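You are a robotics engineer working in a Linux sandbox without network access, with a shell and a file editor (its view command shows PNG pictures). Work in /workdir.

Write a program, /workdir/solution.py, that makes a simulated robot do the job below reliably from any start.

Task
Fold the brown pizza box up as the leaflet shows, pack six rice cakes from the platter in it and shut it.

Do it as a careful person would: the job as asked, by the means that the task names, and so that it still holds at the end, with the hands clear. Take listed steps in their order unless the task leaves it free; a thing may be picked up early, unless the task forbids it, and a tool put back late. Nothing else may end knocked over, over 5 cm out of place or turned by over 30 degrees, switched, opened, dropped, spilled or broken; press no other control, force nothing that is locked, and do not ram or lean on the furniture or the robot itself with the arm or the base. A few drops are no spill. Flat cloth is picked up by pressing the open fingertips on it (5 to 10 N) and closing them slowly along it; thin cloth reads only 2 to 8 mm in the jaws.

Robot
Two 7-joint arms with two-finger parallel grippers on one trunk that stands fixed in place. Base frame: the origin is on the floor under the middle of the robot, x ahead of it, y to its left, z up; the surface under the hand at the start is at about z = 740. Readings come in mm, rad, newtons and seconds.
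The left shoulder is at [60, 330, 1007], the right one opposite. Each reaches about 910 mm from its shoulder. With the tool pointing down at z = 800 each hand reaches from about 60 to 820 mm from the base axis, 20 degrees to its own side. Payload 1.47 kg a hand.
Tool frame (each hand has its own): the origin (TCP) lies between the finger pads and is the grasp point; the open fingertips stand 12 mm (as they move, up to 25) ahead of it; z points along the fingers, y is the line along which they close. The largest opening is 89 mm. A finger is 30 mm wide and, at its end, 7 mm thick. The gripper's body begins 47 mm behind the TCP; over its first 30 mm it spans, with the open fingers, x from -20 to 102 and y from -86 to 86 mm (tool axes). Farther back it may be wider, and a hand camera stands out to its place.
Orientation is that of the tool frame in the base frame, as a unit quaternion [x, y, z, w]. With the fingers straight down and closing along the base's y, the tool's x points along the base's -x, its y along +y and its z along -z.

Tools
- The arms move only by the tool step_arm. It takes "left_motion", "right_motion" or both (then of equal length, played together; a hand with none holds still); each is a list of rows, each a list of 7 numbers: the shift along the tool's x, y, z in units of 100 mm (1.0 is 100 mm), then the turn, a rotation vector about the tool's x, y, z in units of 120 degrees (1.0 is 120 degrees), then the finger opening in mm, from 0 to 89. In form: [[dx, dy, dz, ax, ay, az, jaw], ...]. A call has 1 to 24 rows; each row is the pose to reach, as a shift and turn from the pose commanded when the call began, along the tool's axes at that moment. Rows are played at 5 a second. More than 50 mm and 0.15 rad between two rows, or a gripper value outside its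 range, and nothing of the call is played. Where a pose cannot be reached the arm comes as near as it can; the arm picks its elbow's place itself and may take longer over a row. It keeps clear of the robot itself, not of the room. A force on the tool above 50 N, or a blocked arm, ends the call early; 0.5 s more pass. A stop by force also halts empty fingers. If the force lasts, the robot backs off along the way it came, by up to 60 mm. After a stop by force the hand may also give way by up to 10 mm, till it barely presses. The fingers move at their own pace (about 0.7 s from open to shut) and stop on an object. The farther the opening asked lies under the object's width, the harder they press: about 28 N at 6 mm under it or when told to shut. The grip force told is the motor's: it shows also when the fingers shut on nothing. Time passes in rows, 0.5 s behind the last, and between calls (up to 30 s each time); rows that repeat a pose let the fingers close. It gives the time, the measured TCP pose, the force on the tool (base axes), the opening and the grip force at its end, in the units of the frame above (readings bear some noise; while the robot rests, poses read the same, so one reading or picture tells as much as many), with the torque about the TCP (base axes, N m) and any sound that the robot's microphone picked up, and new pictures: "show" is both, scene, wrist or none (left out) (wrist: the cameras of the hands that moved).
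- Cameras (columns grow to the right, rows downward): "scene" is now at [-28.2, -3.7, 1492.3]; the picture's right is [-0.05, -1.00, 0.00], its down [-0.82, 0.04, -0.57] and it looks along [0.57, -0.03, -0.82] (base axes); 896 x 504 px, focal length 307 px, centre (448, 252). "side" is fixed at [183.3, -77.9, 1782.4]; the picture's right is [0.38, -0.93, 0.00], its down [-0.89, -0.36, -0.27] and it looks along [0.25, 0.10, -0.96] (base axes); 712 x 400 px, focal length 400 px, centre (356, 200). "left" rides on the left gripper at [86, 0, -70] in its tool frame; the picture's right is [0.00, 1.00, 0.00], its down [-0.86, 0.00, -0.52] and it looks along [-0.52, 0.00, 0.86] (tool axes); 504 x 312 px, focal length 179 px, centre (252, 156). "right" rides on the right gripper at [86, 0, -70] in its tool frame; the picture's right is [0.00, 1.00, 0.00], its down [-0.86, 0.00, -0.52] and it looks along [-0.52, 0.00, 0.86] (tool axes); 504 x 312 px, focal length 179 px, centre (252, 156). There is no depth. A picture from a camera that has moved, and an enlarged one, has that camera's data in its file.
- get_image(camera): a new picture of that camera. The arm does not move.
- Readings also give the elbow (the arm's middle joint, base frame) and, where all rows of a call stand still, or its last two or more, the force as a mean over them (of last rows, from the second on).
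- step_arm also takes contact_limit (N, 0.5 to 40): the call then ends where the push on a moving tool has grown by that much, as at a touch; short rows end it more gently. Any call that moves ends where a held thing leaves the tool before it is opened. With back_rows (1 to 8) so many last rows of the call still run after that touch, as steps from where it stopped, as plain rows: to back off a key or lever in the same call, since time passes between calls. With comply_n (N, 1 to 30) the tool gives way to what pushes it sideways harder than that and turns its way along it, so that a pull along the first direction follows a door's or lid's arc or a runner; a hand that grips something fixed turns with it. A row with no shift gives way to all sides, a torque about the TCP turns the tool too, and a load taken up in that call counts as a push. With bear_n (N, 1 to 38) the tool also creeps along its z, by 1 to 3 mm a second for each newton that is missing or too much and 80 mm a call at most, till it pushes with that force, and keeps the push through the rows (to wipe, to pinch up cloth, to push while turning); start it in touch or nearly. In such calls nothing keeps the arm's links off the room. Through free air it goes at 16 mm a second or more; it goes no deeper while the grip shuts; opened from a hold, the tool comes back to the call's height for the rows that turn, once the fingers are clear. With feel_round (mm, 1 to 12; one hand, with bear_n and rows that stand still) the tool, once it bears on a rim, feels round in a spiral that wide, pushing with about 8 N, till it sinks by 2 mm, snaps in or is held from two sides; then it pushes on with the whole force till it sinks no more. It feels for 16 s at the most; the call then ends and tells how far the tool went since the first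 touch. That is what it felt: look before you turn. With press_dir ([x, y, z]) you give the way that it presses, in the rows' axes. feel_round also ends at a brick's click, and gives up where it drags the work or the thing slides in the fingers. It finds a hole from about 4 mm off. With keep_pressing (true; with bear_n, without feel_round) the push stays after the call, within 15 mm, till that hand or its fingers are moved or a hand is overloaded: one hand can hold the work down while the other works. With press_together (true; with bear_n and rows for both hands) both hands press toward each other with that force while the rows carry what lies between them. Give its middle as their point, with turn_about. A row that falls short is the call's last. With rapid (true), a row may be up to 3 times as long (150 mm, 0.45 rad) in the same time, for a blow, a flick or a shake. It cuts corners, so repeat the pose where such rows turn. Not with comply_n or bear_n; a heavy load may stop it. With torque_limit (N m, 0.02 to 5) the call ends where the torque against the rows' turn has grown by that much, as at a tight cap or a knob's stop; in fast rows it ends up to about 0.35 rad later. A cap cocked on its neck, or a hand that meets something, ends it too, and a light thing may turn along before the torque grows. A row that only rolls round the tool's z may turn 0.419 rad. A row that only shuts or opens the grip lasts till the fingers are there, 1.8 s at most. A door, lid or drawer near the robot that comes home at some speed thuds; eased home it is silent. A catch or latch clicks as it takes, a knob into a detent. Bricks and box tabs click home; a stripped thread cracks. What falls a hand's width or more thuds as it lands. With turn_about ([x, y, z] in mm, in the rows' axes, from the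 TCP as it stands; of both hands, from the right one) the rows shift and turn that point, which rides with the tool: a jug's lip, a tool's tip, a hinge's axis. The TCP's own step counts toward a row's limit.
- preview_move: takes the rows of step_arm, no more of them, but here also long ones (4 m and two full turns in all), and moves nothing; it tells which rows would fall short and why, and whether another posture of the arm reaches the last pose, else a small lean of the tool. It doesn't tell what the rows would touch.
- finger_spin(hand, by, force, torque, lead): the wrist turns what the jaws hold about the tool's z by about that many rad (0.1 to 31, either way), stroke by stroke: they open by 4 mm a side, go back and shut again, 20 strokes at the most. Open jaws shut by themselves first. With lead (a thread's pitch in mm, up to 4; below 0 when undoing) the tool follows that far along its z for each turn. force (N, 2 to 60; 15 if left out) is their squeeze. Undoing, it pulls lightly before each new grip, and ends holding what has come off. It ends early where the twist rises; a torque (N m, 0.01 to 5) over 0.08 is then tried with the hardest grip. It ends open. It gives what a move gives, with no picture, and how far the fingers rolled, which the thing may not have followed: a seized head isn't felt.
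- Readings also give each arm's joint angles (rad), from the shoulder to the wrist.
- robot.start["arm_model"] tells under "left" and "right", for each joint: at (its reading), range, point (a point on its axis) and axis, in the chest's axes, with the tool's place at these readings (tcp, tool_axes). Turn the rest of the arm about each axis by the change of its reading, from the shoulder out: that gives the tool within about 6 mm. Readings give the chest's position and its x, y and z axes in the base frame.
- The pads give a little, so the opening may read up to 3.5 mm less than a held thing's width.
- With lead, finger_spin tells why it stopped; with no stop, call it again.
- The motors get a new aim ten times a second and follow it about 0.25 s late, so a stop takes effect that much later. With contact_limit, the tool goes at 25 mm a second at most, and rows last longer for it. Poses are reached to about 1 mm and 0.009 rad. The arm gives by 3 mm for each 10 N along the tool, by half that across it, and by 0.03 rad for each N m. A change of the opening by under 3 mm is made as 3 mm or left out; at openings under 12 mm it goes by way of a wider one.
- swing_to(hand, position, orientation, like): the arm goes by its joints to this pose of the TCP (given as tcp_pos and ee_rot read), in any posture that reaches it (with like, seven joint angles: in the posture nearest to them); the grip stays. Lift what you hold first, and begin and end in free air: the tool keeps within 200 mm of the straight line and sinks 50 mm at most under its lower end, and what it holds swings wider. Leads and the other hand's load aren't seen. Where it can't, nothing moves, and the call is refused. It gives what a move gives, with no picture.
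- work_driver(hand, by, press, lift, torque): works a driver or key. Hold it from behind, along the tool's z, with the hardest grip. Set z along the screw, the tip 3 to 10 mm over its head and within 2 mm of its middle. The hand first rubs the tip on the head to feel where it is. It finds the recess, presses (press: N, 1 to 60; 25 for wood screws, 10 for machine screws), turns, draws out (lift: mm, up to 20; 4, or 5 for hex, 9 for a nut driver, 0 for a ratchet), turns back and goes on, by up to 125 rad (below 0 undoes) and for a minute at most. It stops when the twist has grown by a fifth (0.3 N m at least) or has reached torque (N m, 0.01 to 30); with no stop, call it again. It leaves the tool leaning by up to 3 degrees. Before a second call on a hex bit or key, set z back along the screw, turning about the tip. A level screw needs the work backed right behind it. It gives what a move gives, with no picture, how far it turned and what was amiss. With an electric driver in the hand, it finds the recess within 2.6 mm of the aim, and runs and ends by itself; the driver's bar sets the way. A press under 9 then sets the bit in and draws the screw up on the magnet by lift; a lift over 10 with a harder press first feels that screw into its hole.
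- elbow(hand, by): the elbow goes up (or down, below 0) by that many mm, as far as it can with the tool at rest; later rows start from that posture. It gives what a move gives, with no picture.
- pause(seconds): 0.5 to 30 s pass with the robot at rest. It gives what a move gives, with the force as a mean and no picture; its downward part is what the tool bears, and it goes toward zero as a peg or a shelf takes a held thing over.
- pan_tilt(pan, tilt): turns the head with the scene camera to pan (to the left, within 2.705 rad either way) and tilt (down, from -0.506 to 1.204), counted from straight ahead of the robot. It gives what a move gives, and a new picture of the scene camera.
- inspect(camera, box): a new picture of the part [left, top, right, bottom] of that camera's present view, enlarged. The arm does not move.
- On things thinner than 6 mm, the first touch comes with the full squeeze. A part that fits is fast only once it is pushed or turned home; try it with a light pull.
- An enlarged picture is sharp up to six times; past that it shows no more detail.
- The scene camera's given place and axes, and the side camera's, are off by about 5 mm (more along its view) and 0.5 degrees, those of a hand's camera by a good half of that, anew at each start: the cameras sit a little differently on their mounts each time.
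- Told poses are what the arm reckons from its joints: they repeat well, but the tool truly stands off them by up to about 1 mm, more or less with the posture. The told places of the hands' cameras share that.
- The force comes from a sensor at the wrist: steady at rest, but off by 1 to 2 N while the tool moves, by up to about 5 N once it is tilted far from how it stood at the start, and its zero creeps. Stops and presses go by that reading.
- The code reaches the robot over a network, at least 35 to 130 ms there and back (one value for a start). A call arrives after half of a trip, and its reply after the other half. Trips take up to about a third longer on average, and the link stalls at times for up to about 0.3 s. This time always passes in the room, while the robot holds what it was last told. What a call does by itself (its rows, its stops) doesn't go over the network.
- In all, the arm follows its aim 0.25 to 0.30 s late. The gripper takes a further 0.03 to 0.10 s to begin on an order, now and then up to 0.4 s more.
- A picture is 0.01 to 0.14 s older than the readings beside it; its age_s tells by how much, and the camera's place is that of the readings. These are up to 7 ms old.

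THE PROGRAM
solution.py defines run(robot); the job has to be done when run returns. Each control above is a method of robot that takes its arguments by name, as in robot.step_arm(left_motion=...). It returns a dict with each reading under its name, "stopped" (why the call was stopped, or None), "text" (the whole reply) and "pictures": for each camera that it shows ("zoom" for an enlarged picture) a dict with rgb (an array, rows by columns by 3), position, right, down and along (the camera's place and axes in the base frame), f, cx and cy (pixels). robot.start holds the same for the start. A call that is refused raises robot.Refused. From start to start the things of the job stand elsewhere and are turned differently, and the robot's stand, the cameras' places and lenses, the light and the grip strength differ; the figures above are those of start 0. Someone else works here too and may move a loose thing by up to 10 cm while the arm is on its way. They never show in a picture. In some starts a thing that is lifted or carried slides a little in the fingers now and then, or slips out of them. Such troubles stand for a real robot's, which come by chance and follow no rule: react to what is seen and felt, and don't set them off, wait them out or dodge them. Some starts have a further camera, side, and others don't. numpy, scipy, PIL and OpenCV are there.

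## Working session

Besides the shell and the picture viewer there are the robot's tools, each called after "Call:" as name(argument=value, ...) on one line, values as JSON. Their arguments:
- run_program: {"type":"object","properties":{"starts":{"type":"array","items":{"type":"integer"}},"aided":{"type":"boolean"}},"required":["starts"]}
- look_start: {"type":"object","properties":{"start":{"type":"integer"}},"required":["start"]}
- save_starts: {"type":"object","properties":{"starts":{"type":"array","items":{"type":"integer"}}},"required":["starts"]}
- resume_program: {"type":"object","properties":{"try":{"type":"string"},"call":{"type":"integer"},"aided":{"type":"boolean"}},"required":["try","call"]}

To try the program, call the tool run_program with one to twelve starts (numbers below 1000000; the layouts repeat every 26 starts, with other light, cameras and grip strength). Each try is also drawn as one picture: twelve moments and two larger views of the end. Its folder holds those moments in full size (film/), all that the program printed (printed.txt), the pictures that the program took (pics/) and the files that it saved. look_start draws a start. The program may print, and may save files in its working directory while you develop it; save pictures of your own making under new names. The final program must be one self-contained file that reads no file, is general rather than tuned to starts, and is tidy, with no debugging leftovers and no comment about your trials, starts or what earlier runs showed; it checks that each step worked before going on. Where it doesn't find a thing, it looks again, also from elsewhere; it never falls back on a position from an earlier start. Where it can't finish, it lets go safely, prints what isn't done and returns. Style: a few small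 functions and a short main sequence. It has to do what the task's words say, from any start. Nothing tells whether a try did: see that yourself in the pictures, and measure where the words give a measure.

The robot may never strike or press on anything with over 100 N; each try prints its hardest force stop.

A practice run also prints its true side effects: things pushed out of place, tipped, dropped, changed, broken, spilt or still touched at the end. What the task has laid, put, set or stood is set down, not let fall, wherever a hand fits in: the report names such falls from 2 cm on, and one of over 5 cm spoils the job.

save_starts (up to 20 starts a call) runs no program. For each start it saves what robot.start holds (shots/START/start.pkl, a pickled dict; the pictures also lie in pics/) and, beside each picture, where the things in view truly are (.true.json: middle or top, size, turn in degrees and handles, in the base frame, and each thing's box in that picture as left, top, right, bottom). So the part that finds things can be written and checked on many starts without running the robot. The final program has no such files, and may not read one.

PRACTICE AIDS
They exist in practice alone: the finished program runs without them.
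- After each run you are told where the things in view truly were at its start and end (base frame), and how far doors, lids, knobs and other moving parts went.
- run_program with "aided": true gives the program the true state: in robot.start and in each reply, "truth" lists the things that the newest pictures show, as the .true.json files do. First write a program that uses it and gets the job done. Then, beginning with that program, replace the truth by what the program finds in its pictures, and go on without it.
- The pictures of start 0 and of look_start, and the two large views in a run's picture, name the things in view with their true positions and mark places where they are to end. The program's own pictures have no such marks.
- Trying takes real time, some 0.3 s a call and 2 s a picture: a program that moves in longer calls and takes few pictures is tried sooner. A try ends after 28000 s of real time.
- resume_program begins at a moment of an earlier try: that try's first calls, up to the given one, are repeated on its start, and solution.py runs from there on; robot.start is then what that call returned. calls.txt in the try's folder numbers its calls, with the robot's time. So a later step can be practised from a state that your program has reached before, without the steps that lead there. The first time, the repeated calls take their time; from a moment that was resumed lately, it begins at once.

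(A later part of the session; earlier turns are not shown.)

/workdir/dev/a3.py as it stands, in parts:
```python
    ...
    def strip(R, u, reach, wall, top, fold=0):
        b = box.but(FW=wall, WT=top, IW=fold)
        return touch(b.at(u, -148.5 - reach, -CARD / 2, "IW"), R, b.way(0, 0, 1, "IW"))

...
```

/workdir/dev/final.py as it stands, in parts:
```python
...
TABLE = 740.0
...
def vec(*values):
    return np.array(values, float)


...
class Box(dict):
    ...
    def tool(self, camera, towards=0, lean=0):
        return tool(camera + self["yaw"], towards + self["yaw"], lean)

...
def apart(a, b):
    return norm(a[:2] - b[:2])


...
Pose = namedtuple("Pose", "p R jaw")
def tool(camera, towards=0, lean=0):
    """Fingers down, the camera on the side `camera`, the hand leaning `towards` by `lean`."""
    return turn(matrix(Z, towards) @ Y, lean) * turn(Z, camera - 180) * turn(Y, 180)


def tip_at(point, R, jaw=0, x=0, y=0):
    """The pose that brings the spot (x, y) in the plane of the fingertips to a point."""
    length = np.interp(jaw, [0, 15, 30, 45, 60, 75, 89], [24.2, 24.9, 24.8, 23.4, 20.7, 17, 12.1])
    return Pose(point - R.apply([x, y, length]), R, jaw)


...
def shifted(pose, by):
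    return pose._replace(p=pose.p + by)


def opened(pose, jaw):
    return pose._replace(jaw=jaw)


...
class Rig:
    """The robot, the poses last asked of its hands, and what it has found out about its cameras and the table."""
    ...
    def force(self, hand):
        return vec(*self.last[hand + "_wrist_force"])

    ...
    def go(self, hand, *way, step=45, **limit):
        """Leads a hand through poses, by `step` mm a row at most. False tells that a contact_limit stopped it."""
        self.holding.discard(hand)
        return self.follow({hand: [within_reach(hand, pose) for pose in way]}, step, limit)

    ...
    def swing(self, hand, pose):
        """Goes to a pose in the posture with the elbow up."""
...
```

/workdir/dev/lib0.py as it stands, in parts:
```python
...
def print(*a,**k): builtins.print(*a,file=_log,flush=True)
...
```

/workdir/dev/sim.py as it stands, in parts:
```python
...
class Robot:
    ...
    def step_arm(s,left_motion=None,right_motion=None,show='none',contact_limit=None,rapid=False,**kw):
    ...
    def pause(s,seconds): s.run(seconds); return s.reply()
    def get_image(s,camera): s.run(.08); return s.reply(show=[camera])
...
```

```bash
cd /workdir; cat > dev/probe_d.py <<'EOF'

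import time
OUT = open('log.txt', 'w')
def log(*a): print(*a, file=OUT, flush=True)
def jaws(rig, *js):
    t = rig.last['time_s']
    r = rig.last = rig.robot.step_arm(right_motion=[[0, 0, 0, 0, 0, 0, j] for j in js])
    rig.aim['right'] = opened(rig.aim['right'], js[-1])
    return f'{r["time_s"] - t:.1f}s {r["right_gripper_width"]}/{r["right_grip_force"]}' + ('!' if r['stopped'] else '')
def rest(rig, s=0.5):
    r = rig.last = rig.robot.pause(seconds=s)
    return f'>{r["right_gripper_width"]}/{r["right_grip_force"]}'
def run(robot):
    rig = Rig(robot)
    mid = np.mean([t['centre'] for t in robot.start['truth'] if t['name'] == 'rice cake'], 0)
    rig.swing('right', Pose(vec(mid[0] - 25, mid[1], TABLE + 170), tool(0), 89))
    cakes = [vec(*t['centre'][:2], (t['yaw'] + 45) % 90 - 45) for t in robot.get_image(camera='right')['truth'] + robot.get_image(camera='scene')['truth'] if t['name'] == 'rice cake']
    cakes = sorted({tuple(c) for c in cakes})
    rng = np.random.default_rng(1)
    for cake, calls in zip(cakes, VARIANTS):
        around = opened(tip_at(vec(*cake[:2], TABLE + 13.5), tool(cake[2]), 41), 58)
        rig.go('right', opened(shifted(rig.aim['right'], 50 * Z), 58), shifted(around, 50 * Z))
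        rig.go('right', around, step=12)
        log(calls, cake)
        for k in range(REPEAT):
            time.sleep(rng.random() * 0.1)
            line = ' | '.join(jaws(rig, *js) for js in calls), rest(rig)
            if k == 0:
                here, f0 = rig.aim['right'], rig.force('right')
                rig.go('right', shifted(here, 64 * Z), shifted(here, 64 * Z + 100 * Y), shifted(here, 64 * Z), shifted(here, 10 * Z), step=35)
                t = min((t for t in robot.get_image(camera='right')['truth'] if t['name'] == 'rice cake'), key=lambda t: apart(vec(*t['centre']), vec(*cake)))
                line += ('carried', rest(rig), t['centre'][2] - 768, t['tilt'], round((rig.force('right') - f0)[2], 2))
                rig.go('right', here, step=12)
            log('    ', *line)
            jaws(rig, 52)
        log('     check', jaws(rig, 48, 42, 42)); jaws(rig, 58)
    rig.go('right', shifted(rig.aim['right'], 60 * Z))
EOF
cat > dev/v.py <<'EOF'

REPEAT = 8
VARIANTS = [[(48, 43.5, 43.5)], [(48, 43, 43)], [(48, 42.5, 42.5)], [(48, 42, 42)], [(46.2,), (43,)], [(48, 41, 41)]]
EOF
cat dev/final.py dev/probe_d.py dev/v.py > solution.py
```

```text
(no output)
```

Call:
run_program(starts=[478,440,237,156,442], aided=true)

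```text
start 478: the program ran to its end; ended at 244 s after 204 calls; force stops 0; side effects: none; picture: runs/047_start478/film.png
truly, at the start (base frame, mm): brown pizza box middle [600.0, 116.0, 741.0], turned 0.0 degrees; rice cake middle [600.0, -168.0, 758.0], turned -94.0 degrees; brown pizza box inside top [600.0, 118.0, 743.0], turned 0.0 degrees; rice cake middle [525.0, -168.0, 758.0], turned -87.0 degrees; rice cake middle [675.0, -242.0, 758.0], turned -89.0 degrees; rice cake middle [525.0, -242.0, 758.0], turned -87.0 degrees; rice cake middle [600.0, -242.0, 758.0], turned -94.0 degrees; rice cake middle [675.0, -168.0, 758.0], turned -89.0 degrees; brown pizza box left side middle [488.0, 116.0, 741.0], turned to 0.0 degrees (shut 90.0, open 0.0); brown pizza box left back ear middle [489.0, 233.0, 741.0], turned to 0.0 degrees (shut 90.0, open 0.0); brown pizza box left front ear middle [488.0, -1.0, 741.0], turned to -0.0 degrees (shut 90.0, open 0.0); brown pizza box back wall middle [600.0, 233.0, 741.0], turned to -0.0 degrees (shut 90.0, open 0.0); brown pizza box front wall middle [600.0, 0.0, 741.0], turned to -0.0 degrees (shut 90.0, open 0.0); brown pizza box wall top middle [600.0, -29.0, 741.0], turned to -0.0 degrees (shut 90.0, open 0.0); brown pizza box left lid wing middle [498.0, 348.0, 741.0], turned to 0.0 degrees (shut 90.0, open 0.0); brown pizza box inner wall middle [600.0, -57.0, 741.0], turned to 0.0 degrees (shut 90.0, open 0.0)
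truly, at the end (base frame, mm): brown pizza box middle [600.0, 116.0, 741.0], turned 0.0 degrees; rice cake middle [526.0, -167.0, 758.0], turned -87.0 degrees; brown pizza box inside top [600.0, 118.0, 743.0], turned 0.0 degrees; rice cake middle [599.0, -241.0, 758.0], turned -94.0 degrees; rice cake middle [600.0, -167.0, 758.0], turned -94.0 degrees; rice cake middle [676.0, -241.0, 758.0], turned -89.0 degrees; rice cake middle [675.0, -167.0, 758.0], turned -89.0 degrees; rice cake middle [530.0, -251.0, 758.0], turned -85.0 degrees; platter middle [600.0, -205.0, 746.0], turned -90.0 degrees; brown pizza box inner wall middle [600.0, -57.0, 741.0], turned to 0.0 degrees (shut 90.0, open 0.0); brown pizza box wall top middle [600.0, -29.0, 741.0], turned to -0.0 degrees (shut 90.0, open 0.0); brown pizza box right front ear middle [712.0, -1.0, 741.0], turned to -0.0 degrees (shut 90.0, open 0.0); brown pizza box front wall middle [600.0, 0.0, 741.0], turned to -0.0 degrees (shut 90.0, open 0.0); brown pizza box left side middle [488.0, 116.0, 741.0], turned to 0.0 degrees (shut 90.0, open 0.0); brown pizza box left front ear middle [488.0, -1.0, 741.0], turned to -0.0 degrees (shut 90.0, open 0.0); brown pizza box left back ear middle [489.0, 233.0, 741.0], turned to 0.0 degrees (shut 90.0, open 0.0)
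truly, parts that move: brown pizza box left side turns from 90 (shut) to 0 (open) degrees: 0 at the start, 0 to 0 on the way, 0 at the end; brown pizza box left back ear turns from 90 (shut) to 0 (open) degrees: 0 at the start, 0 to 0 on the way, 0 at the end; brown pizza box left front ear turns from 90 (shut) to 0 (open) degrees: -0 at the start, -0 to -0 on the way, -0 at the end; brown pizza box back wall turns from 90 (shut) to 0 (open) degrees: -0 at the start, -0 to -0 on the way, -0 at the end; brown pizza box front wall turns from 90 (shut) to 0 (open) degrees: -0 at the start, -0 to -0 on the way, -0 at the end; brown pizza box wall top turns from 90 (shut) to 0 (open) degrees: -0 at the start, -0 to -0 on the way, -0 at the end; brown pizza box left lid wing turns from 90 (shut) to 0 (open) degrees: 0 at the start, 0 to 0 on the way, 0 at the end; brown pizza box inner wall turns from 90 (shut) to 0 (open) degrees: 0 at the start, 0 to 0 on the way, 0 at the end

start 440: the program ran to its end; ended at 252 s after 204 calls; force stops 0; side effects: none; picture: runs/047_start440/film.png
truly, at the start (base frame, mm): brown pizza box middle [500.0, 66.0, 741.0], turned 0.0 degrees; rice cake middle [425.0, -292.0, 758.0], turned -87.0 degrees; brown pizza box inside top [500.0, 68.0, 743.0], turned 0.0 degrees; rice cake middle [500.0, -218.0, 758.0], turned -94.0 degrees; rice cake middle [575.0, -292.0, 758.0], turned -89.0 degrees; rice cake middle [425.0, -218.0, 758.0], turned -87.0 degrees; rice cake middle [500.0, -292.0, 758.0], turned -94.0 degrees; rice cake middle [575.0, -218.0, 758.0], turned -89.0 degrees; brown pizza box left side middle [388.0, 66.0, 741.0], turned to 0.0 degrees (shut 90.0, open 0.0); brown pizza box left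 back ear middle [389.0, 183.0, 741.0], turned to 0.0 degrees (shut 90.0, open 0.0); brown pizza box left front ear middle [388.0, -51.0, 741.0], turned to -0.0 degrees (shut 90.0, open 0.0); brown pizza box back wall middle [500.0, 183.0, 741.0], turned to -0.0 degrees (shut 90.0, open 0.0); brown pizza box front wall middle [500.0, -50.0, 741.0], turned to -0.0 degrees (shut 90.0, open 0.0); platter middle [500.0, -255.0, 746.0], turned -90.0 degrees; brown pizza box wall top middle [500.0, -79.0, 741.0], turned to -0.0 degrees (shut 90.0, open 0.0); brown pizza box inner wall middle [500.0, -107.0, 741.0], turned to 0.0 degrees (shut 90.0, open 0.0)
truly, at the end (base frame, mm): brown pizza box middle [500.0, 66.0, 741.0], turned 0.0 degrees; rice cake middle [425.0, -218.0, 758.0], turned -87.0 degrees; brown pizza box inside top [500.0, 68.0, 743.0], turned 0.0 degrees; rice cake middle [500.0, -292.0, 758.0], turned -94.0 degrees; rice cake middle [500.0, -218.0, 758.0], turned -94.0 degrees; rice cake middle [576.0, -291.0, 758.0], turned -89.0 degrees; rice cake middle [575.0, -218.0, 758.0], turned -89.0 degrees; rice cake middle [429.0, -303.0, 758.0], turned -88.0 degrees; platter middle [500.0, -255.0, 746.0], turned -90.0 degrees; brown pizza box inner wall middle [500.0, -107.0, 741.0], turned to 0.0 degrees (shut 90.0, open 0.0); brown pizza box wall top middle [500.0, -79.0, 741.0], turned to -0.0 degrees (shut 90.0, open 0.0); brown pizza box right front ear middle [612.0, -51.0, 741.0], turned to -0.0 degrees (shut 90.0, open 0.0); brown pizza box front wall middle [500.0, -50.0, 741.0], turned to -0.0 degrees (shut 90.0, open 0.0); brown pizza box left front ear middle [388.0, -51.0, 741.0], turned to -0.0 degrees (shut 90.0, open 0.0); brown pizza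 box right side middle [612.0, 66.0, 741.0], turned to 0.0 degrees (shut 90.0, open 0.0); brown pizza box left side middle [388.0, 66.0, 741.0], turned to 0.0 degrees (shut 90.0, open 0.0)
truly, parts that move: brown pizza box left side turns from 90 (shut) to 0 (open) degrees: 0 at the start, 0 to 0 on the way, 0 at the end; brown pizza box left back ear turns from 90 (shut) to 0 (open) degrees: 0 at the start, 0 to 0 on the way, 0 at the end; brown pizza box left front ear turns from 90 (shut) to 0 (open) degrees: -0 at the start, -0 to -0 on the way, -0 at the end; brown pizza box back wall turns from 90 (shut) to 0 (open) degrees: -0 at the start, -0 to -0 on the way, -0 at the end; brown pizza box front wall turns from 90 (shut) to 0 (open) degrees: -0 at the start, -0 to -0 on the way, -0 at the end; brown pizza box wall top turns from 90 (shut) to 0 (open) degrees: -0 at the start, -0 to -0 on the way, -0 at the end; brown pizza box inner wall turns from 90 (shut) to 0 (open) degrees: 0 at the start, 0 to 0 on the way, 0 at the end; brown pizza box right front ear turns from 90 (shut) to 0 (open) degrees: -0 at the start, -0 to -0 on the way, -0 at the end

start 237: the program ran to its end; ended at 245 s after 205 calls; force stops 0; side effects: none; picture: runs/047_start237/film.png
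truly, at the start (base frame, mm): brown pizza box middle [600.0, 116.0, 741.0], turned 0.0 degrees; rice cake middle [675.0, -168.0, 758.0], turned -89.0 degrees; brown pizza box inside top [600.0, 118.0, 743.0], turned 0.0 degrees; rice cake middle [525.0, -242.0, 758.0], turned -87.0 degrees; rice cake middle [525.0, -168.0, 758.0], turned -87.0 degrees; rice cake middle [600.0, -242.0, 758.0], turned -94.0 degrees; rice cake middle [600.0, -168.0, 758.0], turned -94.0 degrees; rice cake middle [675.0, -242.0, 758.0], turned -89.0 degrees; brown pizza box left side middle [488.0, 116.0, 741.0], turned to 0.0 degrees (shut 90.0, open 0.0); brown pizza box left back ear middle [489.0, 233.0, 741.0], turned to 0.0 degrees (shut 90.0, open 0.0); brown pizza box left front ear middle [488.0, -1.0, 741.0], turned to -0.0 degrees (shut 90.0, open 0.0); brown pizza box back wall middle [600.0, 233.0, 741.0], turned to -0.0 degrees (shut 90.0, open 0.0); brown pizza box front wall middle [600.0, 0.0, 741.0], turned to -0.0 degrees (shut 90.0, open 0.0); brown pizza box wall top middle [600.0, -29.0, 741.0], turned to -0.0 degrees (shut 90.0, open 0.0); brown pizza box inner wall middle [600.0, -57.0, 741.0], turned to 0.0 degrees (shut 90.0, open 0.0); brown pizza box left lid wing middle [498.0, 348.0, 741.0], turned to 0.0 degrees (shut 90.0, open 0.0)
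truly, at the end (base frame, mm): brown pizza box middle [600.0, 116.0, 741.0], turned 0.0 degrees; rice cake middle [525.0, -169.0, 758.0], turned -87.0 degrees; brown pizza box inside top [600.0, 118.0, 743.0], turned 0.0 degrees; rice cake middle [600.0, -243.0, 758.0], turned -94.0 degrees; rice cake middle [601.0, -169.0, 758.0], turned -94.0 degrees; rice cake middle [675.0, -243.0, 758.0], turned -89.0 degrees; rice cake middle [675.0, -169.0, 758.0], turned -89.0 degrees; rice cake middle [527.0, -243.0, 758.0], turned -87.0 degrees; platter middle [600.0, -205.0, 746.0], turned -90.0 degrees; brown pizza box inner wall middle [600.0, -57.0, 741.0], turned to 0.0 degrees (shut 90.0, open 0.0); brown pizza box wall top middle [600.0, -29.0, 741.0], turned to -0.0 degrees (shut 90.0, open 0.0); brown pizza box right front ear middle [712.0, -1.0, 741.0], turned to -0.0 degrees (shut 90.0, open 0.0); brown pizza box front wall middle [600.0, 0.0, 741.0], turned to -0.0 degrees (shut 90.0, open 0.0); brown pizza box left front ear middle [488.0, -1.0, 741.0], turned to -0.0 degrees (shut 90.0, open 0.0); brown pizza box left side middle [488.0, 116.0, 741.0], turned to 0.0 degrees (shut 90.0, open 0.0); brown pizza box left back ear middle [489.0, 233.0, 741.0], turned to 0.0 degrees (shut 90.0, open 0.0)
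truly, parts that move: brown pizza box left side turns from 90 (shut) to 0 (open) degrees: 0 at the start, 0 to 0 on the way, 0 at the end; brown pizza box left back ear turns from 90 (shut) to 0 (open) degrees: 0 at the start, 0 to 0 on the way, 0 at the end; brown pizza box left front ear turns from 90 (shut) to 0 (open) degrees: -0 at the start, -0 to -0 on the way, -0 at the end; brown pizza box back wall turns from 90 (shut) to 0 (open) degrees: -0 at the start, -0 to -0 on the way, -0 at the end; brown pizza box front wall turns from 90 (shut) to 0 (open) degrees: -0 at the start, -0 to -0 on the way, -0 at the end; brown pizza box wall top turns from 90 (shut) to 0 (open) degrees: -0 at the start, -0 to -0 on the way, -0 at the end; brown pizza box inner wall turns from 90 (shut) to 0 (open) degrees: 0 at the start, 0 to 0 on the way, 0 at the end; brown pizza box left lid wing turns from 90 (shut) to 0 (open) degrees: 0 at the start, 0 to 0 on the way, 0 at the end

start 156: the program ran to its end; ended at 240 s after 205 calls; force stops 0; side effects: none; picture: runs/047_start156/film.png
truly, at the start (base frame, mm): brown pizza box middle [463.0, 117.0, 741.0], turned 0.0 degrees; rice cake middle [500.0, -242.0, 758.0], turned -94.0 degrees; brown pizza box inside top [463.0, 118.0, 743.0], turned 0.0 degrees; rice cake middle [500.0, -168.0, 758.0], turned -94.0 degrees; rice cake middle [575.0, -168.0, 758.0], turned -89.0 degrees; rice cake middle [425.0, -242.0, 758.0], turned -87.0 degrees; rice cake middle [575.0, -242.0, 758.0], turned -89.0 degrees; rice cake middle [425.0, -168.0, 758.0], turned -87.0 degrees; brown pizza box right side middle [575.0, 117.0, 741.0], turned to 0.0 degrees (shut 90.0, open 0.0); brown pizza box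 front wall middle [463.0, 0.0, 741.0], turned to -0.0 degrees (shut 90.0, open 0.0); brown pizza box back wall middle [463.0, 233.0, 741.0], turned to -0.0 degrees (shut 90.0, open 0.0); brown pizza box left side middle [352.0, 117.0, 741.0], turned to 0.0 degrees (shut 90.0, open 0.0); brown pizza box wall top middle [463.0, -29.0, 741.0], turned to -0.0 degrees (shut 90.0, open 0.0); brown pizza box right front ear middle [575.0, -1.0, 741.0], turned to -0.0 degrees (shut 90.0, open 0.0); platter middle [500.0, -205.0, 746.0], turned -90.0 degrees; brown pizza box right back ear middle [575.0, 233.0, 741.0], turned to 0.0 degrees (shut 90.0, open 0.0)
truly, at the end (base frame, mm): brown pizza box middle [463.0, 117.0, 741.0], turned 0.0 degrees; rice cake middle [426.0, -168.0, 758.0], turned -87.0 degrees; brown pizza box inside top [463.0, 118.0, 743.0], turned 0.0 degrees; rice cake middle [500.0, -168.0, 758.0], turned -94.0 degrees; rice cake middle [575.0, -242.0, 758.0], turned -89.0 degrees; rice cake middle [575.0, -167.0, 758.0], turned -89.0 degrees; rice cake middle [428.0, -243.0, 758.0], turned -87.0 degrees; rice cake middle [503.0, -242.0, 758.0], turned -94.0 degrees; platter middle [500.0, -205.0, 746.0], turned -90.0 degrees; brown pizza box inner wall middle [463.0, -56.0, 741.0], turned to 0.0 degrees (shut 90.0, open 0.0); brown pizza box right front ear middle [575.0, -1.0, 741.0], turned to -0.0 degrees (shut 90.0, open 0.0); brown pizza box wall top middle [463.0, -29.0, 741.0], turned to -0.0 degrees (shut 90.0, open 0.0); brown pizza box front wall middle [463.0, 0.0, 741.0], turned to -0.0 degrees (shut 90.0, open 0.0); brown pizza box left front ear middle [352.0, -1.0, 741.0], turned to -0.0 degrees (shut 90.0, open 0.0); brown pizza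 box right side middle [575.0, 117.0, 741.0], turned to 0.0 degrees (shut 90.0, open 0.0); brown pizza box back wall middle [463.0, 233.0, 741.0], turned to -0.0 degrees (shut 90.0, open 0.0)
truly, parts that move: brown pizza box right side turns from 90 (shut) to 0 (open) degrees: 0 at the start, 0 to 0 on the way, 0 at the end; brown pizza box front wall turns from 90 (shut) to 0 (open) degrees: -0 at the start, -0 to -0 on the way, -0 at the end; brown pizza box back wall turns from 90 (shut) to 0 (open) degrees: -0 at the start, -0 to -0 on the way, -0 at the end; brown pizza box left side turns from 90 (shut) to 0 (open) degrees: 0 at the start, 0 to 0 on the way, 0 at the end; brown pizza box wall top turns from 90 (shut) to 0 (open) degrees: -0 at the start, -0 to -0 on the way, -0 at the end; brown pizza box right front ear turns from 90 (shut) to 0 (open) degrees: -0 at the start, -0 to -0 on the way, -0 at the end; brown pizza box right back ear turns from 90 (shut) to 0 (open) degrees: 0 at the start, 0 to 0 on the way, 0 at the end; brown pizza box inner wall turns from 90 (shut) to 0 (open) degrees: 0 at the start, 0 to 0 on the way, 0 at the end

start 442: the program ran to its end; ended at 256 s after 206 calls; force stops 0; side effects: rice cake was dropped, not set down; rice cake was let fall 6 cm into its place; rice cake was let fall 3 cm into its place; picture: runs/047_start442/film.png
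truly, at the start (base frame, mm): brown pizza box middle [463.0, 117.0, 741.0], turned 0.0 degrees; rice cake middle [500.0, -242.0, 758.0], turned -94.0 degrees; brown pizza box inside top [463.0, 118.0, 743.0], turned 0.0 degrees; rice cake middle [500.0, -168.0, 758.0], turned -94.0 degrees; rice cake middle [575.0, -168.0, 758.0], turned -89.0 degrees; rice cake middle [425.0, -242.0, 758.0], turned -87.0 degrees; rice cake middle [575.0, -242.0, 758.0], turned -89.0 degrees; rice cake middle [425.0, -168.0, 758.0], turned -87.0 degrees; brown pizza box right side middle [575.0, 117.0, 741.0], turned to 0.0 degrees (shut 90.0, open 0.0); brown pizza box right front ear middle [575.0, -1.0, 741.0], turned to -0.0 degrees (shut 90.0, open 0.0); brown pizza box front wall middle [463.0, 0.0, 741.0], turned to -0.0 degrees (shut 90.0, open 0.0); brown pizza box right back ear middle [575.0, 233.0, 741.0], turned to 0.0 degrees (shut 90.0, open 0.0); brown pizza box wall top middle [463.0, -29.0, 741.0], turned to -0.0 degrees (shut 90.0, open 0.0); platter middle [500.0, -205.0, 746.0], turned -90.0 degrees; brown pizza box back wall middle [463.0, 233.0, 741.0], turned to -0.0 degrees (shut 90.0, open 0.0); brown pizza box inner wall middle [463.0, -56.0, 741.0], turned to 0.0 degrees (shut 90.0, open 0.0)
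truly, at the end (base frame, mm): brown pizza box middle [463.0, 117.0, 742.0], turned 0.0 degrees; rice cake middle [453.0, -238.0, 758.0], turned -89.0 degrees; brown pizza box inside top [463.0, 119.0, 743.0], turned 0.0 degrees; rice cake middle [425.0, -169.0, 758.0], turned -87.0 degrees; rice cake middle [500.0, -243.0, 758.0], turned -94.0 degrees; rice cake middle [518.0, -103.0, 760.0], turned -99.0 degrees; rice cake middle [576.0, -242.0, 758.0], turned -89.0 degrees; rice cake middle [576.0, -166.0, 758.0], turned -100.0 degrees; platter middle [500.0, -206.0, 746.0], turned -90.0 degrees; brown pizza box inner wall middle [463.0, -56.0, 741.0], turned to 0.0 degrees (shut 90.0, open 0.0); brown pizza box right front ear middle [575.0, 0.0, 741.0], turned to 0.0 degrees (shut 90.0, open 0.0); brown pizza box wall top middle [463.0, -28.0, 741.0], turned to 0.0 degrees (shut 90.0, open 0.0); brown pizza box front wall middle [463.0, 0.0, 741.0], turned to -0.0 degrees (shut 90.0, open 0.0); brown pizza box right side middle [575.0, 117.0, 741.0], turned to -0.0 degrees (shut 90.0, open 0.0); brown pizza box right back ear middle [575.0, 233.0, 741.0], turned to -0.0 degrees (shut 90.0, open 0.0); brown pizza box back wall middle [463.0, 234.0, 741.0], turned to -0.0 degrees (shut 90.0, open 0.0)
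truly, parts that move: brown pizza box right side turns from 90 (shut) to 0 (open) degrees: 0 at the start, 0 to 0 on the way, -0 at the end; brown pizza box right front ear turns from 90 (shut) to 0 (open) degrees: -0 at the start, -0 to -0 on the way, 0 at the end; brown pizza box front wall turns from 90 (shut) to 0 (open) degrees: -0 at the start, -0 to -0 on the way, -0 at the end; brown pizza box right back ear turns from 90 (shut) to 0 (open) degrees: 0 at the start, 0 to 0 on the way, -0 at the end; brown pizza box wall top turns from 90 (shut) to 0 (open) degrees: -0 at the start, -0 to -0 on the way, 0 at the end; brown pizza box back wall turns from 90 (shut) to 0 (open) degrees: -0 at the start, -0 to -0 on the way, -0 at the end; brown pizza box inner wall turns from 90 (shut) to 0 (open) degrees: 0 at the start, 0 to 0 on the way, 0 at the end; brown pizza box left front ear turns from 90 (shut) to 0 (open) degrees: -0 at the start, -0 to -0 on the way, 0 at the end
```

```bash
cd /workdir/runs; for d in 047_start*; do echo "== $d"; python - $d <<'EOF'
import sys,re
for l in open(sys.argv[1]+'/log.txt'):
    l=l.rstrip()
    if l.startswith('['): print('\n'+re.sub(r' \(np.*','',l),end=': ')
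    else: print(l.strip().replace(' >','>').replace('s ',':'),end='; ')
print()
EOF
done
```

```text
== 047_start156

[(48, 43.5, 43.5)]: 1.4:43.9/0.1>43.9/0.2 carried>42.8/5.8 -11.0 0 10.9; 1.2:43.9/1.9>43.9/0.6; 1.2:43.9/0.8>43.9/0.8; 1.3:43.9/1.3>43.9/0.8; 1.2:43.6/0.7>43.6/1.1; 1.3:43.6/0.8>43.6/1.3; 1.3:43.6/0.9>43.6/1.0; 1.4:43.9/0.9>43.6/0.3; check 1.4:42.8/2.7; 
[(48, 43, 43)]: 1.5:43.2/1.7>43.2/2.2 carried>43.2/1.0 0.0 0 -0.7; 1.4:43.6/0.6>43.6/0.9; 1.3:43.6/1.5>43.6/1.1; 1.4:43.6/0.7>43.6/0.8; 1.2:43.6/1.4>43.6/1.0; 1.3:43.6/1.1>43.6/0.8; 1.6:43.6/0.7>43.6/0.6; 1.2:43.6/1.0>43.6/1.0; check 1.4:42.8/2.7; 
[(48, 42.5, 42.5)]: 1.9:42.5/0.0!>42.5/0.1 carried>43.6/2.5 -11.0 0 9.3; 1.6:42.5/0.2>42.5/0.1; 1.4:42.5/0.0>42.5/0.1; 1.6:42.5/0.0>42.5/0.1; 1.6:42.5/0.0>42.5/0.1; 1.4:42.5/0.1>42.5/0.1; 1.6:42.5/0.0>42.5/0.1; 1.7:42.5/0.0>42.5/0.1; check 1.4:42.5/0.0; 
[(48, 42, 42)]: 2.0:41.9/0.0!>41.9/0.7 carried>41.9/1.2 0.0 0 0.2; 1.4:42.5/1.0>42.5/1.3; 1.2:42.5/0.6>42.5/0.2; 1.7:42.5/0.5>42.5/0.0; 1.4:42.5/0.0>42.5/0.2; 1.5:42.5/0.1>42.5/0.3; 1.2:42.5/1.0>42.5/0.7; 1.5:42.5/0.2>42.5/0.2; check 1.2:41.9/1.0; 
[(46.2,), (43,)]: 1.0:46.1/0.0 | 0.8:43.2/1.4>43.2/0.9 carried>43.2/1.1 0.0 0 -0.8; 1.1:46.4/0.0 | 0.8:43.6/0.9>43.6/1.4; 1.0:46.8/0.1 | 1.3:43.2/1.6>43.2/1.2; 1.1:46.1/0.0 | 1.2:43.6/1.2>43.6/1.3; 1.0:46.4/0.1 | 1.2:43.2/1.7>43.2/1.4; 1.0:46.1/0.1 | 0.8:43.6/1.4>43.6/0.8; 1.0:46.4/0.0 | 1.3:43.2/2.0>43.2/1.8; 1.0:46.1/0.0 | 1.3:43.6/1.3>43.6/0.7; check 1.7:42.5/0.1!; 
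[(48, 41, 41)]: 2.2:41.9/2.9!>41.6/2.3 carried>41.6/2.0 -1.0 0 -0.7; 1.5:41.6/2.0>41.6/2.5; 1.2:41.6/2.5>41.6/2.8; 1.5:41.6/2.7>41.6/2.6; 1.4:41.6/2.5>41.6/2.2; 1.2:41.6/2.9>41.6/2.3; 1.3:41.9/2.2>41.9/2.4; 1.3:41.6/2.6>41.6/2.2; check 1.2:41.9/1.0; 
== 047_start237

[(48, 43.5, 43.5)]: 1.4:44.0/0.4>44.0/0.4 carried>42.8/3.4 -9.0 0 -0.7; 1.3:43.6/0.9>43.6/1.2; 1.2:44.0/0.6>44.0/0.5; 1.3:43.6/1.3>43.6/0.7; 1.2:44.0/1.5>44.0/0.9; 1.2:44.0/0.4>44.0/0.4; 1.5:44.0/0.1>44.0/0.1; 1.3:44.0/1.2>44.0/1.5; check 1.6:43.2/2.9; 
[(48, 43, 43)]: 1.4:43.6/1.1>43.6/1.1 carried>43.6/1.7 0.0 0 -0.3; 1.4:43.6/1.1>43.6/1.0; 1.3:43.6/1.3>43.6/1.1; 1.2:43.6/1.4>43.6/1.5; 1.4:43.6/1.4>44.0/0.9; 1.3:43.6/1.0>43.6/1.2; 1.5:43.2/1.6>43.2/2.3; 1.7:43.6/1.0>43.6/1.2; check 2.2:42.8/0.7!; 
[(48, 42.5, 42.5)]: 1.9:43.2/1.0!>43.2/1.1 carried>43.2/1.9 -1.0 0 -0.3; 1.2:43.2/2.5>43.2/1.7; 1.5:43.2/1.7>43.2/1.4; 1.4:42.8/2.4>42.8/2.0; 1.5:43.2/1.5>43.2/2.5; 1.2:43.2/2.6>43.2/1.8; 1.2:42.8/2.3>42.8/2.0; 1.7:43.2/1.3!>43.2/1.9; check 1.7:42.4/5.1; 
[(48, 42, 42)]: 1.5:40.4/20.9>42.4/0.6 carried>42.4/0.8 0.0 0 0.1; 1.7:42.8/0.6>42.8/1.4; 1.4:42.4/1.5>42.4/0.6; 1.7:42.8/1.2>42.8/1.3; 1.4:42.8/0.6>42.8/1.2; 1.6:42.8/1.3>42.8/1.2; 1.5:42.8/0.3>42.8/0.9; 1.2:42.8/1.0>42.8/0.8; check 1.2:42.0/1.4; 
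[(46.2,), (43,)]: 1.1:46.0/0.1 | 0.8:43.6/1.7>43.6/1.3 carried>43.6/1.4 0.0 0 -1.2; 1.1:46.4/0.1 | 1.3:43.2/2.0>43.2/1.6; 1.1:46.0/0.0 | 1.3:43.6/0.8>43.6/1.0; 1.0:46.4/0.1 | 0.8:43.2/2.2>43.2/2.3; 1.0:46.0/0.1 | 0.8:43.6/0.3>43.6/0.8; 1.0:46.4/0.0 | 1.4:43.2/2.1>43.2/1.7; 1.1:46.0/0.0 | 1.3:43.6/1.5>43.6/1.2; 1.0:46.4/0.0 | 1.3:43.2/2.1>43.2/1.6; check 1.2:40.0/20.7; 
[(48, 41, 41)]: 2.1:42.4/5.0>42.4/5.2 carried>42.4/5.6 0.0 0 -0.7; 2.2:42.4/5.3>42.4/4.4; 1.2:42.8/3.9>42.8/4.6; 1.2:42.4/5.1>42.4/4.5; 1.9:42.4/5.5>42.4/5.3; 1.5:42.4/6.1>42.4/6.2; 1.2:42.8/4.4>42.8/4.0; 1.7:42.4/6.1>42.4/6.4; check 1.2:40.0/20.6; 
== 047_start440

[(48, 43.5, 43.5)]: 1.5:44.1/0.2>44.1/0.5 carried>44.5/5.0 -9.0 5 10.6; 1.8:43.7/0.5>43.7/0.7; 1.6:43.7/0.7>43.7/0.4; 1.3:43.7/0.3>44.1/0.5; 1.3:43.7/0.3>43.7/0.5; 1.4:44.1/0.0>44.1/0.1; 1.7:44.1/0.1>44.1/0.1; 1.6:44.1/0.0>44.1/0.1; check 1.7:42.6/1.0; 
[(48, 43, 43)]: 1.5:43.7/0.1>43.7/0.7 carried>43.7/0.7 -1.0 0 -0.9; 1.2:43.3/0.9>43.3/1.1; 1.5:43.7/0.8>43.7/1.2; 1.3:43.7/1.1>43.7/1.1; 1.7:43.3/1.6>43.3/2.4; 1.5:43.7/1.0>43.7/1.0; 1.5:43.7/0.7>43.7/1.2; 1.3:43.3/1.7>43.3/1.9; check 1.7:42.9/2.2!; 
[(48, 42.5, 42.5)]: 1.8:42.9/0.2!>42.9/0.7 carried>42.9/0.9 0.0 0 -0.2; 1.2:43.3/0.6>43.3/0.5; 1.4:42.9/1.7>42.9/1.8; 1.3:42.9/1.4>42.9/1.6; 1.3:43.3/1.4>43.3/1.2; 1.7:42.9/1.2>42.9/1.5; 1.5:43.3/0.9>43.3/0.9; 1.7:42.9/1.3>42.9/1.3; check 1.2:42.6/1.9; 
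[(48, 42, 42)]: 2.1:42.9/0.7!>42.9/1.5 carried>42.9/1.1 -1.0 0 -0.8; 1.8:42.6/0.9!>42.6/1.4; 1.7:42.9/0.8>42.9/0.8; 1.4:42.6/1.1>42.6/1.9; 1.5:42.9/0.7>42.9/1.1; 1.6:42.6/1.6>42.6/1.3; 1.5:42.9/0.6>42.9/0.3; 1.5:42.6/1.7>42.6/1.8; check 1.4:42.9/1.1; 
[(46.2,), (43,)]: 1.1:46.4/0.1 | 0.8:43.3/2.4>43.3/2.1 carried>43.3/1.3 -1.0 0 -0.7; 1.1:46.0/0.2 | 0.8:43.7/1.0>43.7/0.8; 0.9:46.4/0.0 | 1.4:43.3/2.3>43.3/2.2; 1.1:46.0/0.0 | 1.4:43.7/1.2>43.7/1.2; 1.0:46.4/0.0 | 1.4:43.3/2.0>43.3/1.7; 1.1:46.0/0.0 | 1.4:43.7/1.0>43.7/1.2; 1.0:46.4/0.1 | 1.4:43.3/1.3>43.3/1.4; 1.1:46.0/0.2 | 0.8:43.7/1.2>43.7/1.1; check 1.2:42.9/2.9; 
[(48, 41, 41)]: 1.5:42.6/4.1>42.6/4.8 carried>42.6/4.4 0.0 0 -0.8; 2.2:42.6/3.7>42.6/4.1; 2.0:42.9/0.1>40.7/1.7; 1.5:41.0/0.7>41.0/0.9; 1.5:41.0/1.0>41.0/0.4; 1.7:41.4/0.0>41.4/0.6; 1.5:41.4/0.6>41.4/0.3; 1.3:41.4/0.4>41.4/1.2; check 1.7:42.6/0.1; 
== 047_start442

[(48, 43.5, 43.5)]: 1.9:47.3/0.4!>46.8/0.3 carried>45.1/2.0 -11.0 0 6.0; 1.4:43.7/0.2>43.7/0.4; 1.4:43.7/0.8>43.7/0.2; 1.4:43.7/0.2>43.7/0.5; 1.2:43.1/0.3>43.1/0.2; 1.5:43.1/0.1>43.1/0.1; 1.7:43.1/0.2>43.1/0.2; 1.7:43.1/0.1>43.1/0.1; check 1.6:42.3/0.0; 
[(48, 43, 43)]: 1.4:44.0/0.8>44.0/0.1 carried>44.0/0.6 -1.0 0 -0.8; 1.7:44.0/1.0>44.0/1.6; 1.3:44.0/0.9>43.7/1.2; 1.5:44.0/0.8>44.0/1.1; 1.2:43.1/1.4>43.1/1.6; 1.3:43.7/0.8>43.7/1.0; 1.5:44.0/0.7>44.0/0.7; 1.3:43.7/0.9>43.7/1.2; check 2.0:43.1/2.7!; 
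[(48, 42.5, 42.5)]: 1.5:43.1/2.0>43.1/1.9 carried>43.1/2.2 0.0 0 -0.7; 1.7:43.1/2.0>43.1/1.9; 1.5:43.1/2.0>43.1/2.5; 1.7:43.1/2.3>43.1/2.4; 1.5:43.1/1.6>43.1/1.5; 1.6:43.1/2.1>43.1/2.1; 1.6:43.1/1.7>43.1/1.9; 1.3:43.1/1.7>43.1/2.0; check 2.0:43.1/1.4!; 
[(48, 42, 42)]: 2.3:41.7/0.1>43.1/2.9 carried>41.7/0.1 -8.0 16 0.0; 1.5:42.0/0.0>42.0/0.0; 1.3:41.7/0.2>41.7/0.1; 1.3:41.7/0.1>41.7/0.1; 1.2:41.7/0.2>41.7/0.1; 1.4:41.7/0.0>41.7/0.0; 1.5:41.7/0.0>41.7/0.0; 1.2:42.0/0.0>42.0/0.1; check 1.2:42.3/0.1; 
[(46.2,), (43,)]: 1.1:46.5/0.0 | 1.4:44.0/0.2>44.0/0.4 carried>44.0/1.1 -1.0 0 -0.3; 1.1:45.6/0.0 | 1.4:43.7/1.2>43.7/0.9; 0.9:46.5/0.0 | 1.4:43.1/1.9>43.1/2.0; 1.2:46.5/0.0 | 0.8:44.0/1.0>44.0/0.9; 1.0:45.6/0.1 | 0.8:43.7/1.2>43.7/1.6; 0.9:46.5/0.1 | 0.9:43.1/1.7>43.1/1.3; 1.1:46.5/0.0 | 1.4:43.7/0.8>43.7/0.6; 1.1:45.6/0.2 | 0.8:43.7/1.0>43.7/1.2; check 1.9:43.1/1.7; 
[(48, 41, 41)]: 1.5:42.8/3.6>42.8/3.1 carried>42.3/2.5 -11.0 0 11.7; 1.3:40.3/0.2>40.3/0.1; 1.3:41.2/0.1>41.2/0.2; 1.7:41.7/0.8>41.2/0.2; 1.5:41.7/0.2>41.7/0.1; 1.5:40.3/0.2>40.3/0.4; 1.3:40.3/0.0>40.3/0.2; 1.5:41.7/0.1>41.7/0.2; check 1.3:42.0/0.2; 
== 047_start478

[(48, 43.5, 43.5)]: 1.5:43.9/0.2>43.9/0.1 carried>43.7/3.4 -10.0 2 10.4; 1.3:43.7/0.0>43.7/0.7; 1.2:43.2/0.2>43.2/0.2; 1.3:43.2/0.9>43.2/0.1; 1.4:43.2/0.4>43.2/0.2; 1.7:43.2/0.1>43.2/0.7; 1.5:43.7/0.7>43.7/0.3; 1.6:43.7/0.5>43.7/0.4; check 1.9:42.4/0.2; 
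[(48, 43, 43)]: 1.4:43.7/0.8>43.7/0.5 carried>43.7/0.6 -1.0 0 -0.7; 1.2:43.2/1.2>43.2/1.8; 1.3:43.2/1.1>43.2/1.2; 1.2:43.9/0.9>43.7/0.8; 1.4:43.7/1.2>43.7/1.3; 1.4:43.7/1.1>43.7/1.5; 1.2:43.2/1.4>43.2/1.5; 1.5:43.7/0.6>43.7/1.3; check 1.2:42.4/3.7; 
[(48, 42.5, 42.5)]: 1.6:42.9/1.6>42.9/2.2 carried>42.9/2.4 0.0 0 -0.7; 1.7:45.2/0.1!>42.1/0.0; 1.6:42.1/0.0>42.1/0.1; 1.4:42.1/0.1>42.1/0.0; 1.3:42.1/0.0>42.1/0.0; 1.4:42.1/0.1>42.1/0.2; 1.6:42.1/0.2>42.1/0.0; 1.5:42.1/0.0>42.1/0.1; check 1.4:42.1/0.0; 
[(48, 42, 42)]: 2.0:41.6/0.1!>42.1/1.1 carried>42.1/0.7 0.0 0 -0.3; 1.3:42.1/1.6>42.1/0.4; 1.5:42.1/0.7>42.1/0.5; 1.4:42.1/0.7>42.1/0.6; 1.7:42.1/0.2>42.1/0.3; 1.5:42.1/0.0>42.1/0.1; 1.7:42.1/0.1>42.1/0.1; 1.2:42.1/0.6>42.1/0.8; check 1.3:42.1/0.3; 
[(46.2,), (43,)]: 1.0:46.0/0.1 | 1.3:43.7/1.3>43.7/0.9 carried>43.7/0.8 0.0 0 -0.7; 1.0:46.3/0.0 | 1.3:43.7/1.1>43.9/1.0; 1.0:45.5/0.0 | 0.8:43.2/1.2>43.2/0.9; 1.1:46.0/0.1 | 1.4:43.7/0.5>43.7/0.8; 1.0:46.3/0.0 | 1.0:43.2/1.6>43.2/1.0; 1.1:46.0/0.1 | 1.3:43.7/0.6>43.7/0.4; 1.1:46.3/0.1 | 1.3:43.2/1.3>43.2/0.8; 1.0:46.0/0.0 | 0.8:43.7/1.0>43.7/0.9; check 1.9:42.1/0.1!; 
[(48, 41, 41)]: 2.4:41.1/0.9!>41.1/1.0 carried>41.1/1.2 0.0 0 -0.1; 1.7:41.6/1.0>41.6/1.0; 1.4:41.6/0.7>41.6/0.8; 1.2:41.1/1.1>41.1/0.9; 1.4:41.6/1.1>41.6/0.9; 1.2:41.6/0.7>41.6/1.4; 1.5:41.6/1.3>41.6/1.1; 1.7:41.6/1.0>41.6/0.1; check 1.2:41.6/0.0; 
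```

```bash
cd /workdir; sed -i 's/if k == 0:/if k == CARRY:/' dev/probe_d.py; cat > dev/v.py <<'EOF'

REPEAT, CARRY = 6, -1
VARIANTS = [[(48, 40.5, 40.5)], [(48, 40, 40)], [(48, 39.5, 39.5)], [(40.5, 40.5, 40.5)], [(48, 43, 43), (40, 40)], [(48, 42.8, 42.8)]]
EOF
cat dev/final.py dev/probe_d.py dev/v.py > solution.py; cat > dev/pl.py <<'EOF'
import sys,re,glob
for d in sorted(glob.glob(f'/workdir/runs/{sys.argv[1]}_start*')):
    print('==',d[-8:],end='')
    for l in open(d+'/log.txt'):
        l=l.rstrip()
        if l.startswith('['): print('\n'+re.sub(r' \(np.*','',l),end=': ')
        else: print(l.strip().replace(' >','>').replace('s ',':'),end='; ')
    print()
EOF
```

```text
(no output)
```

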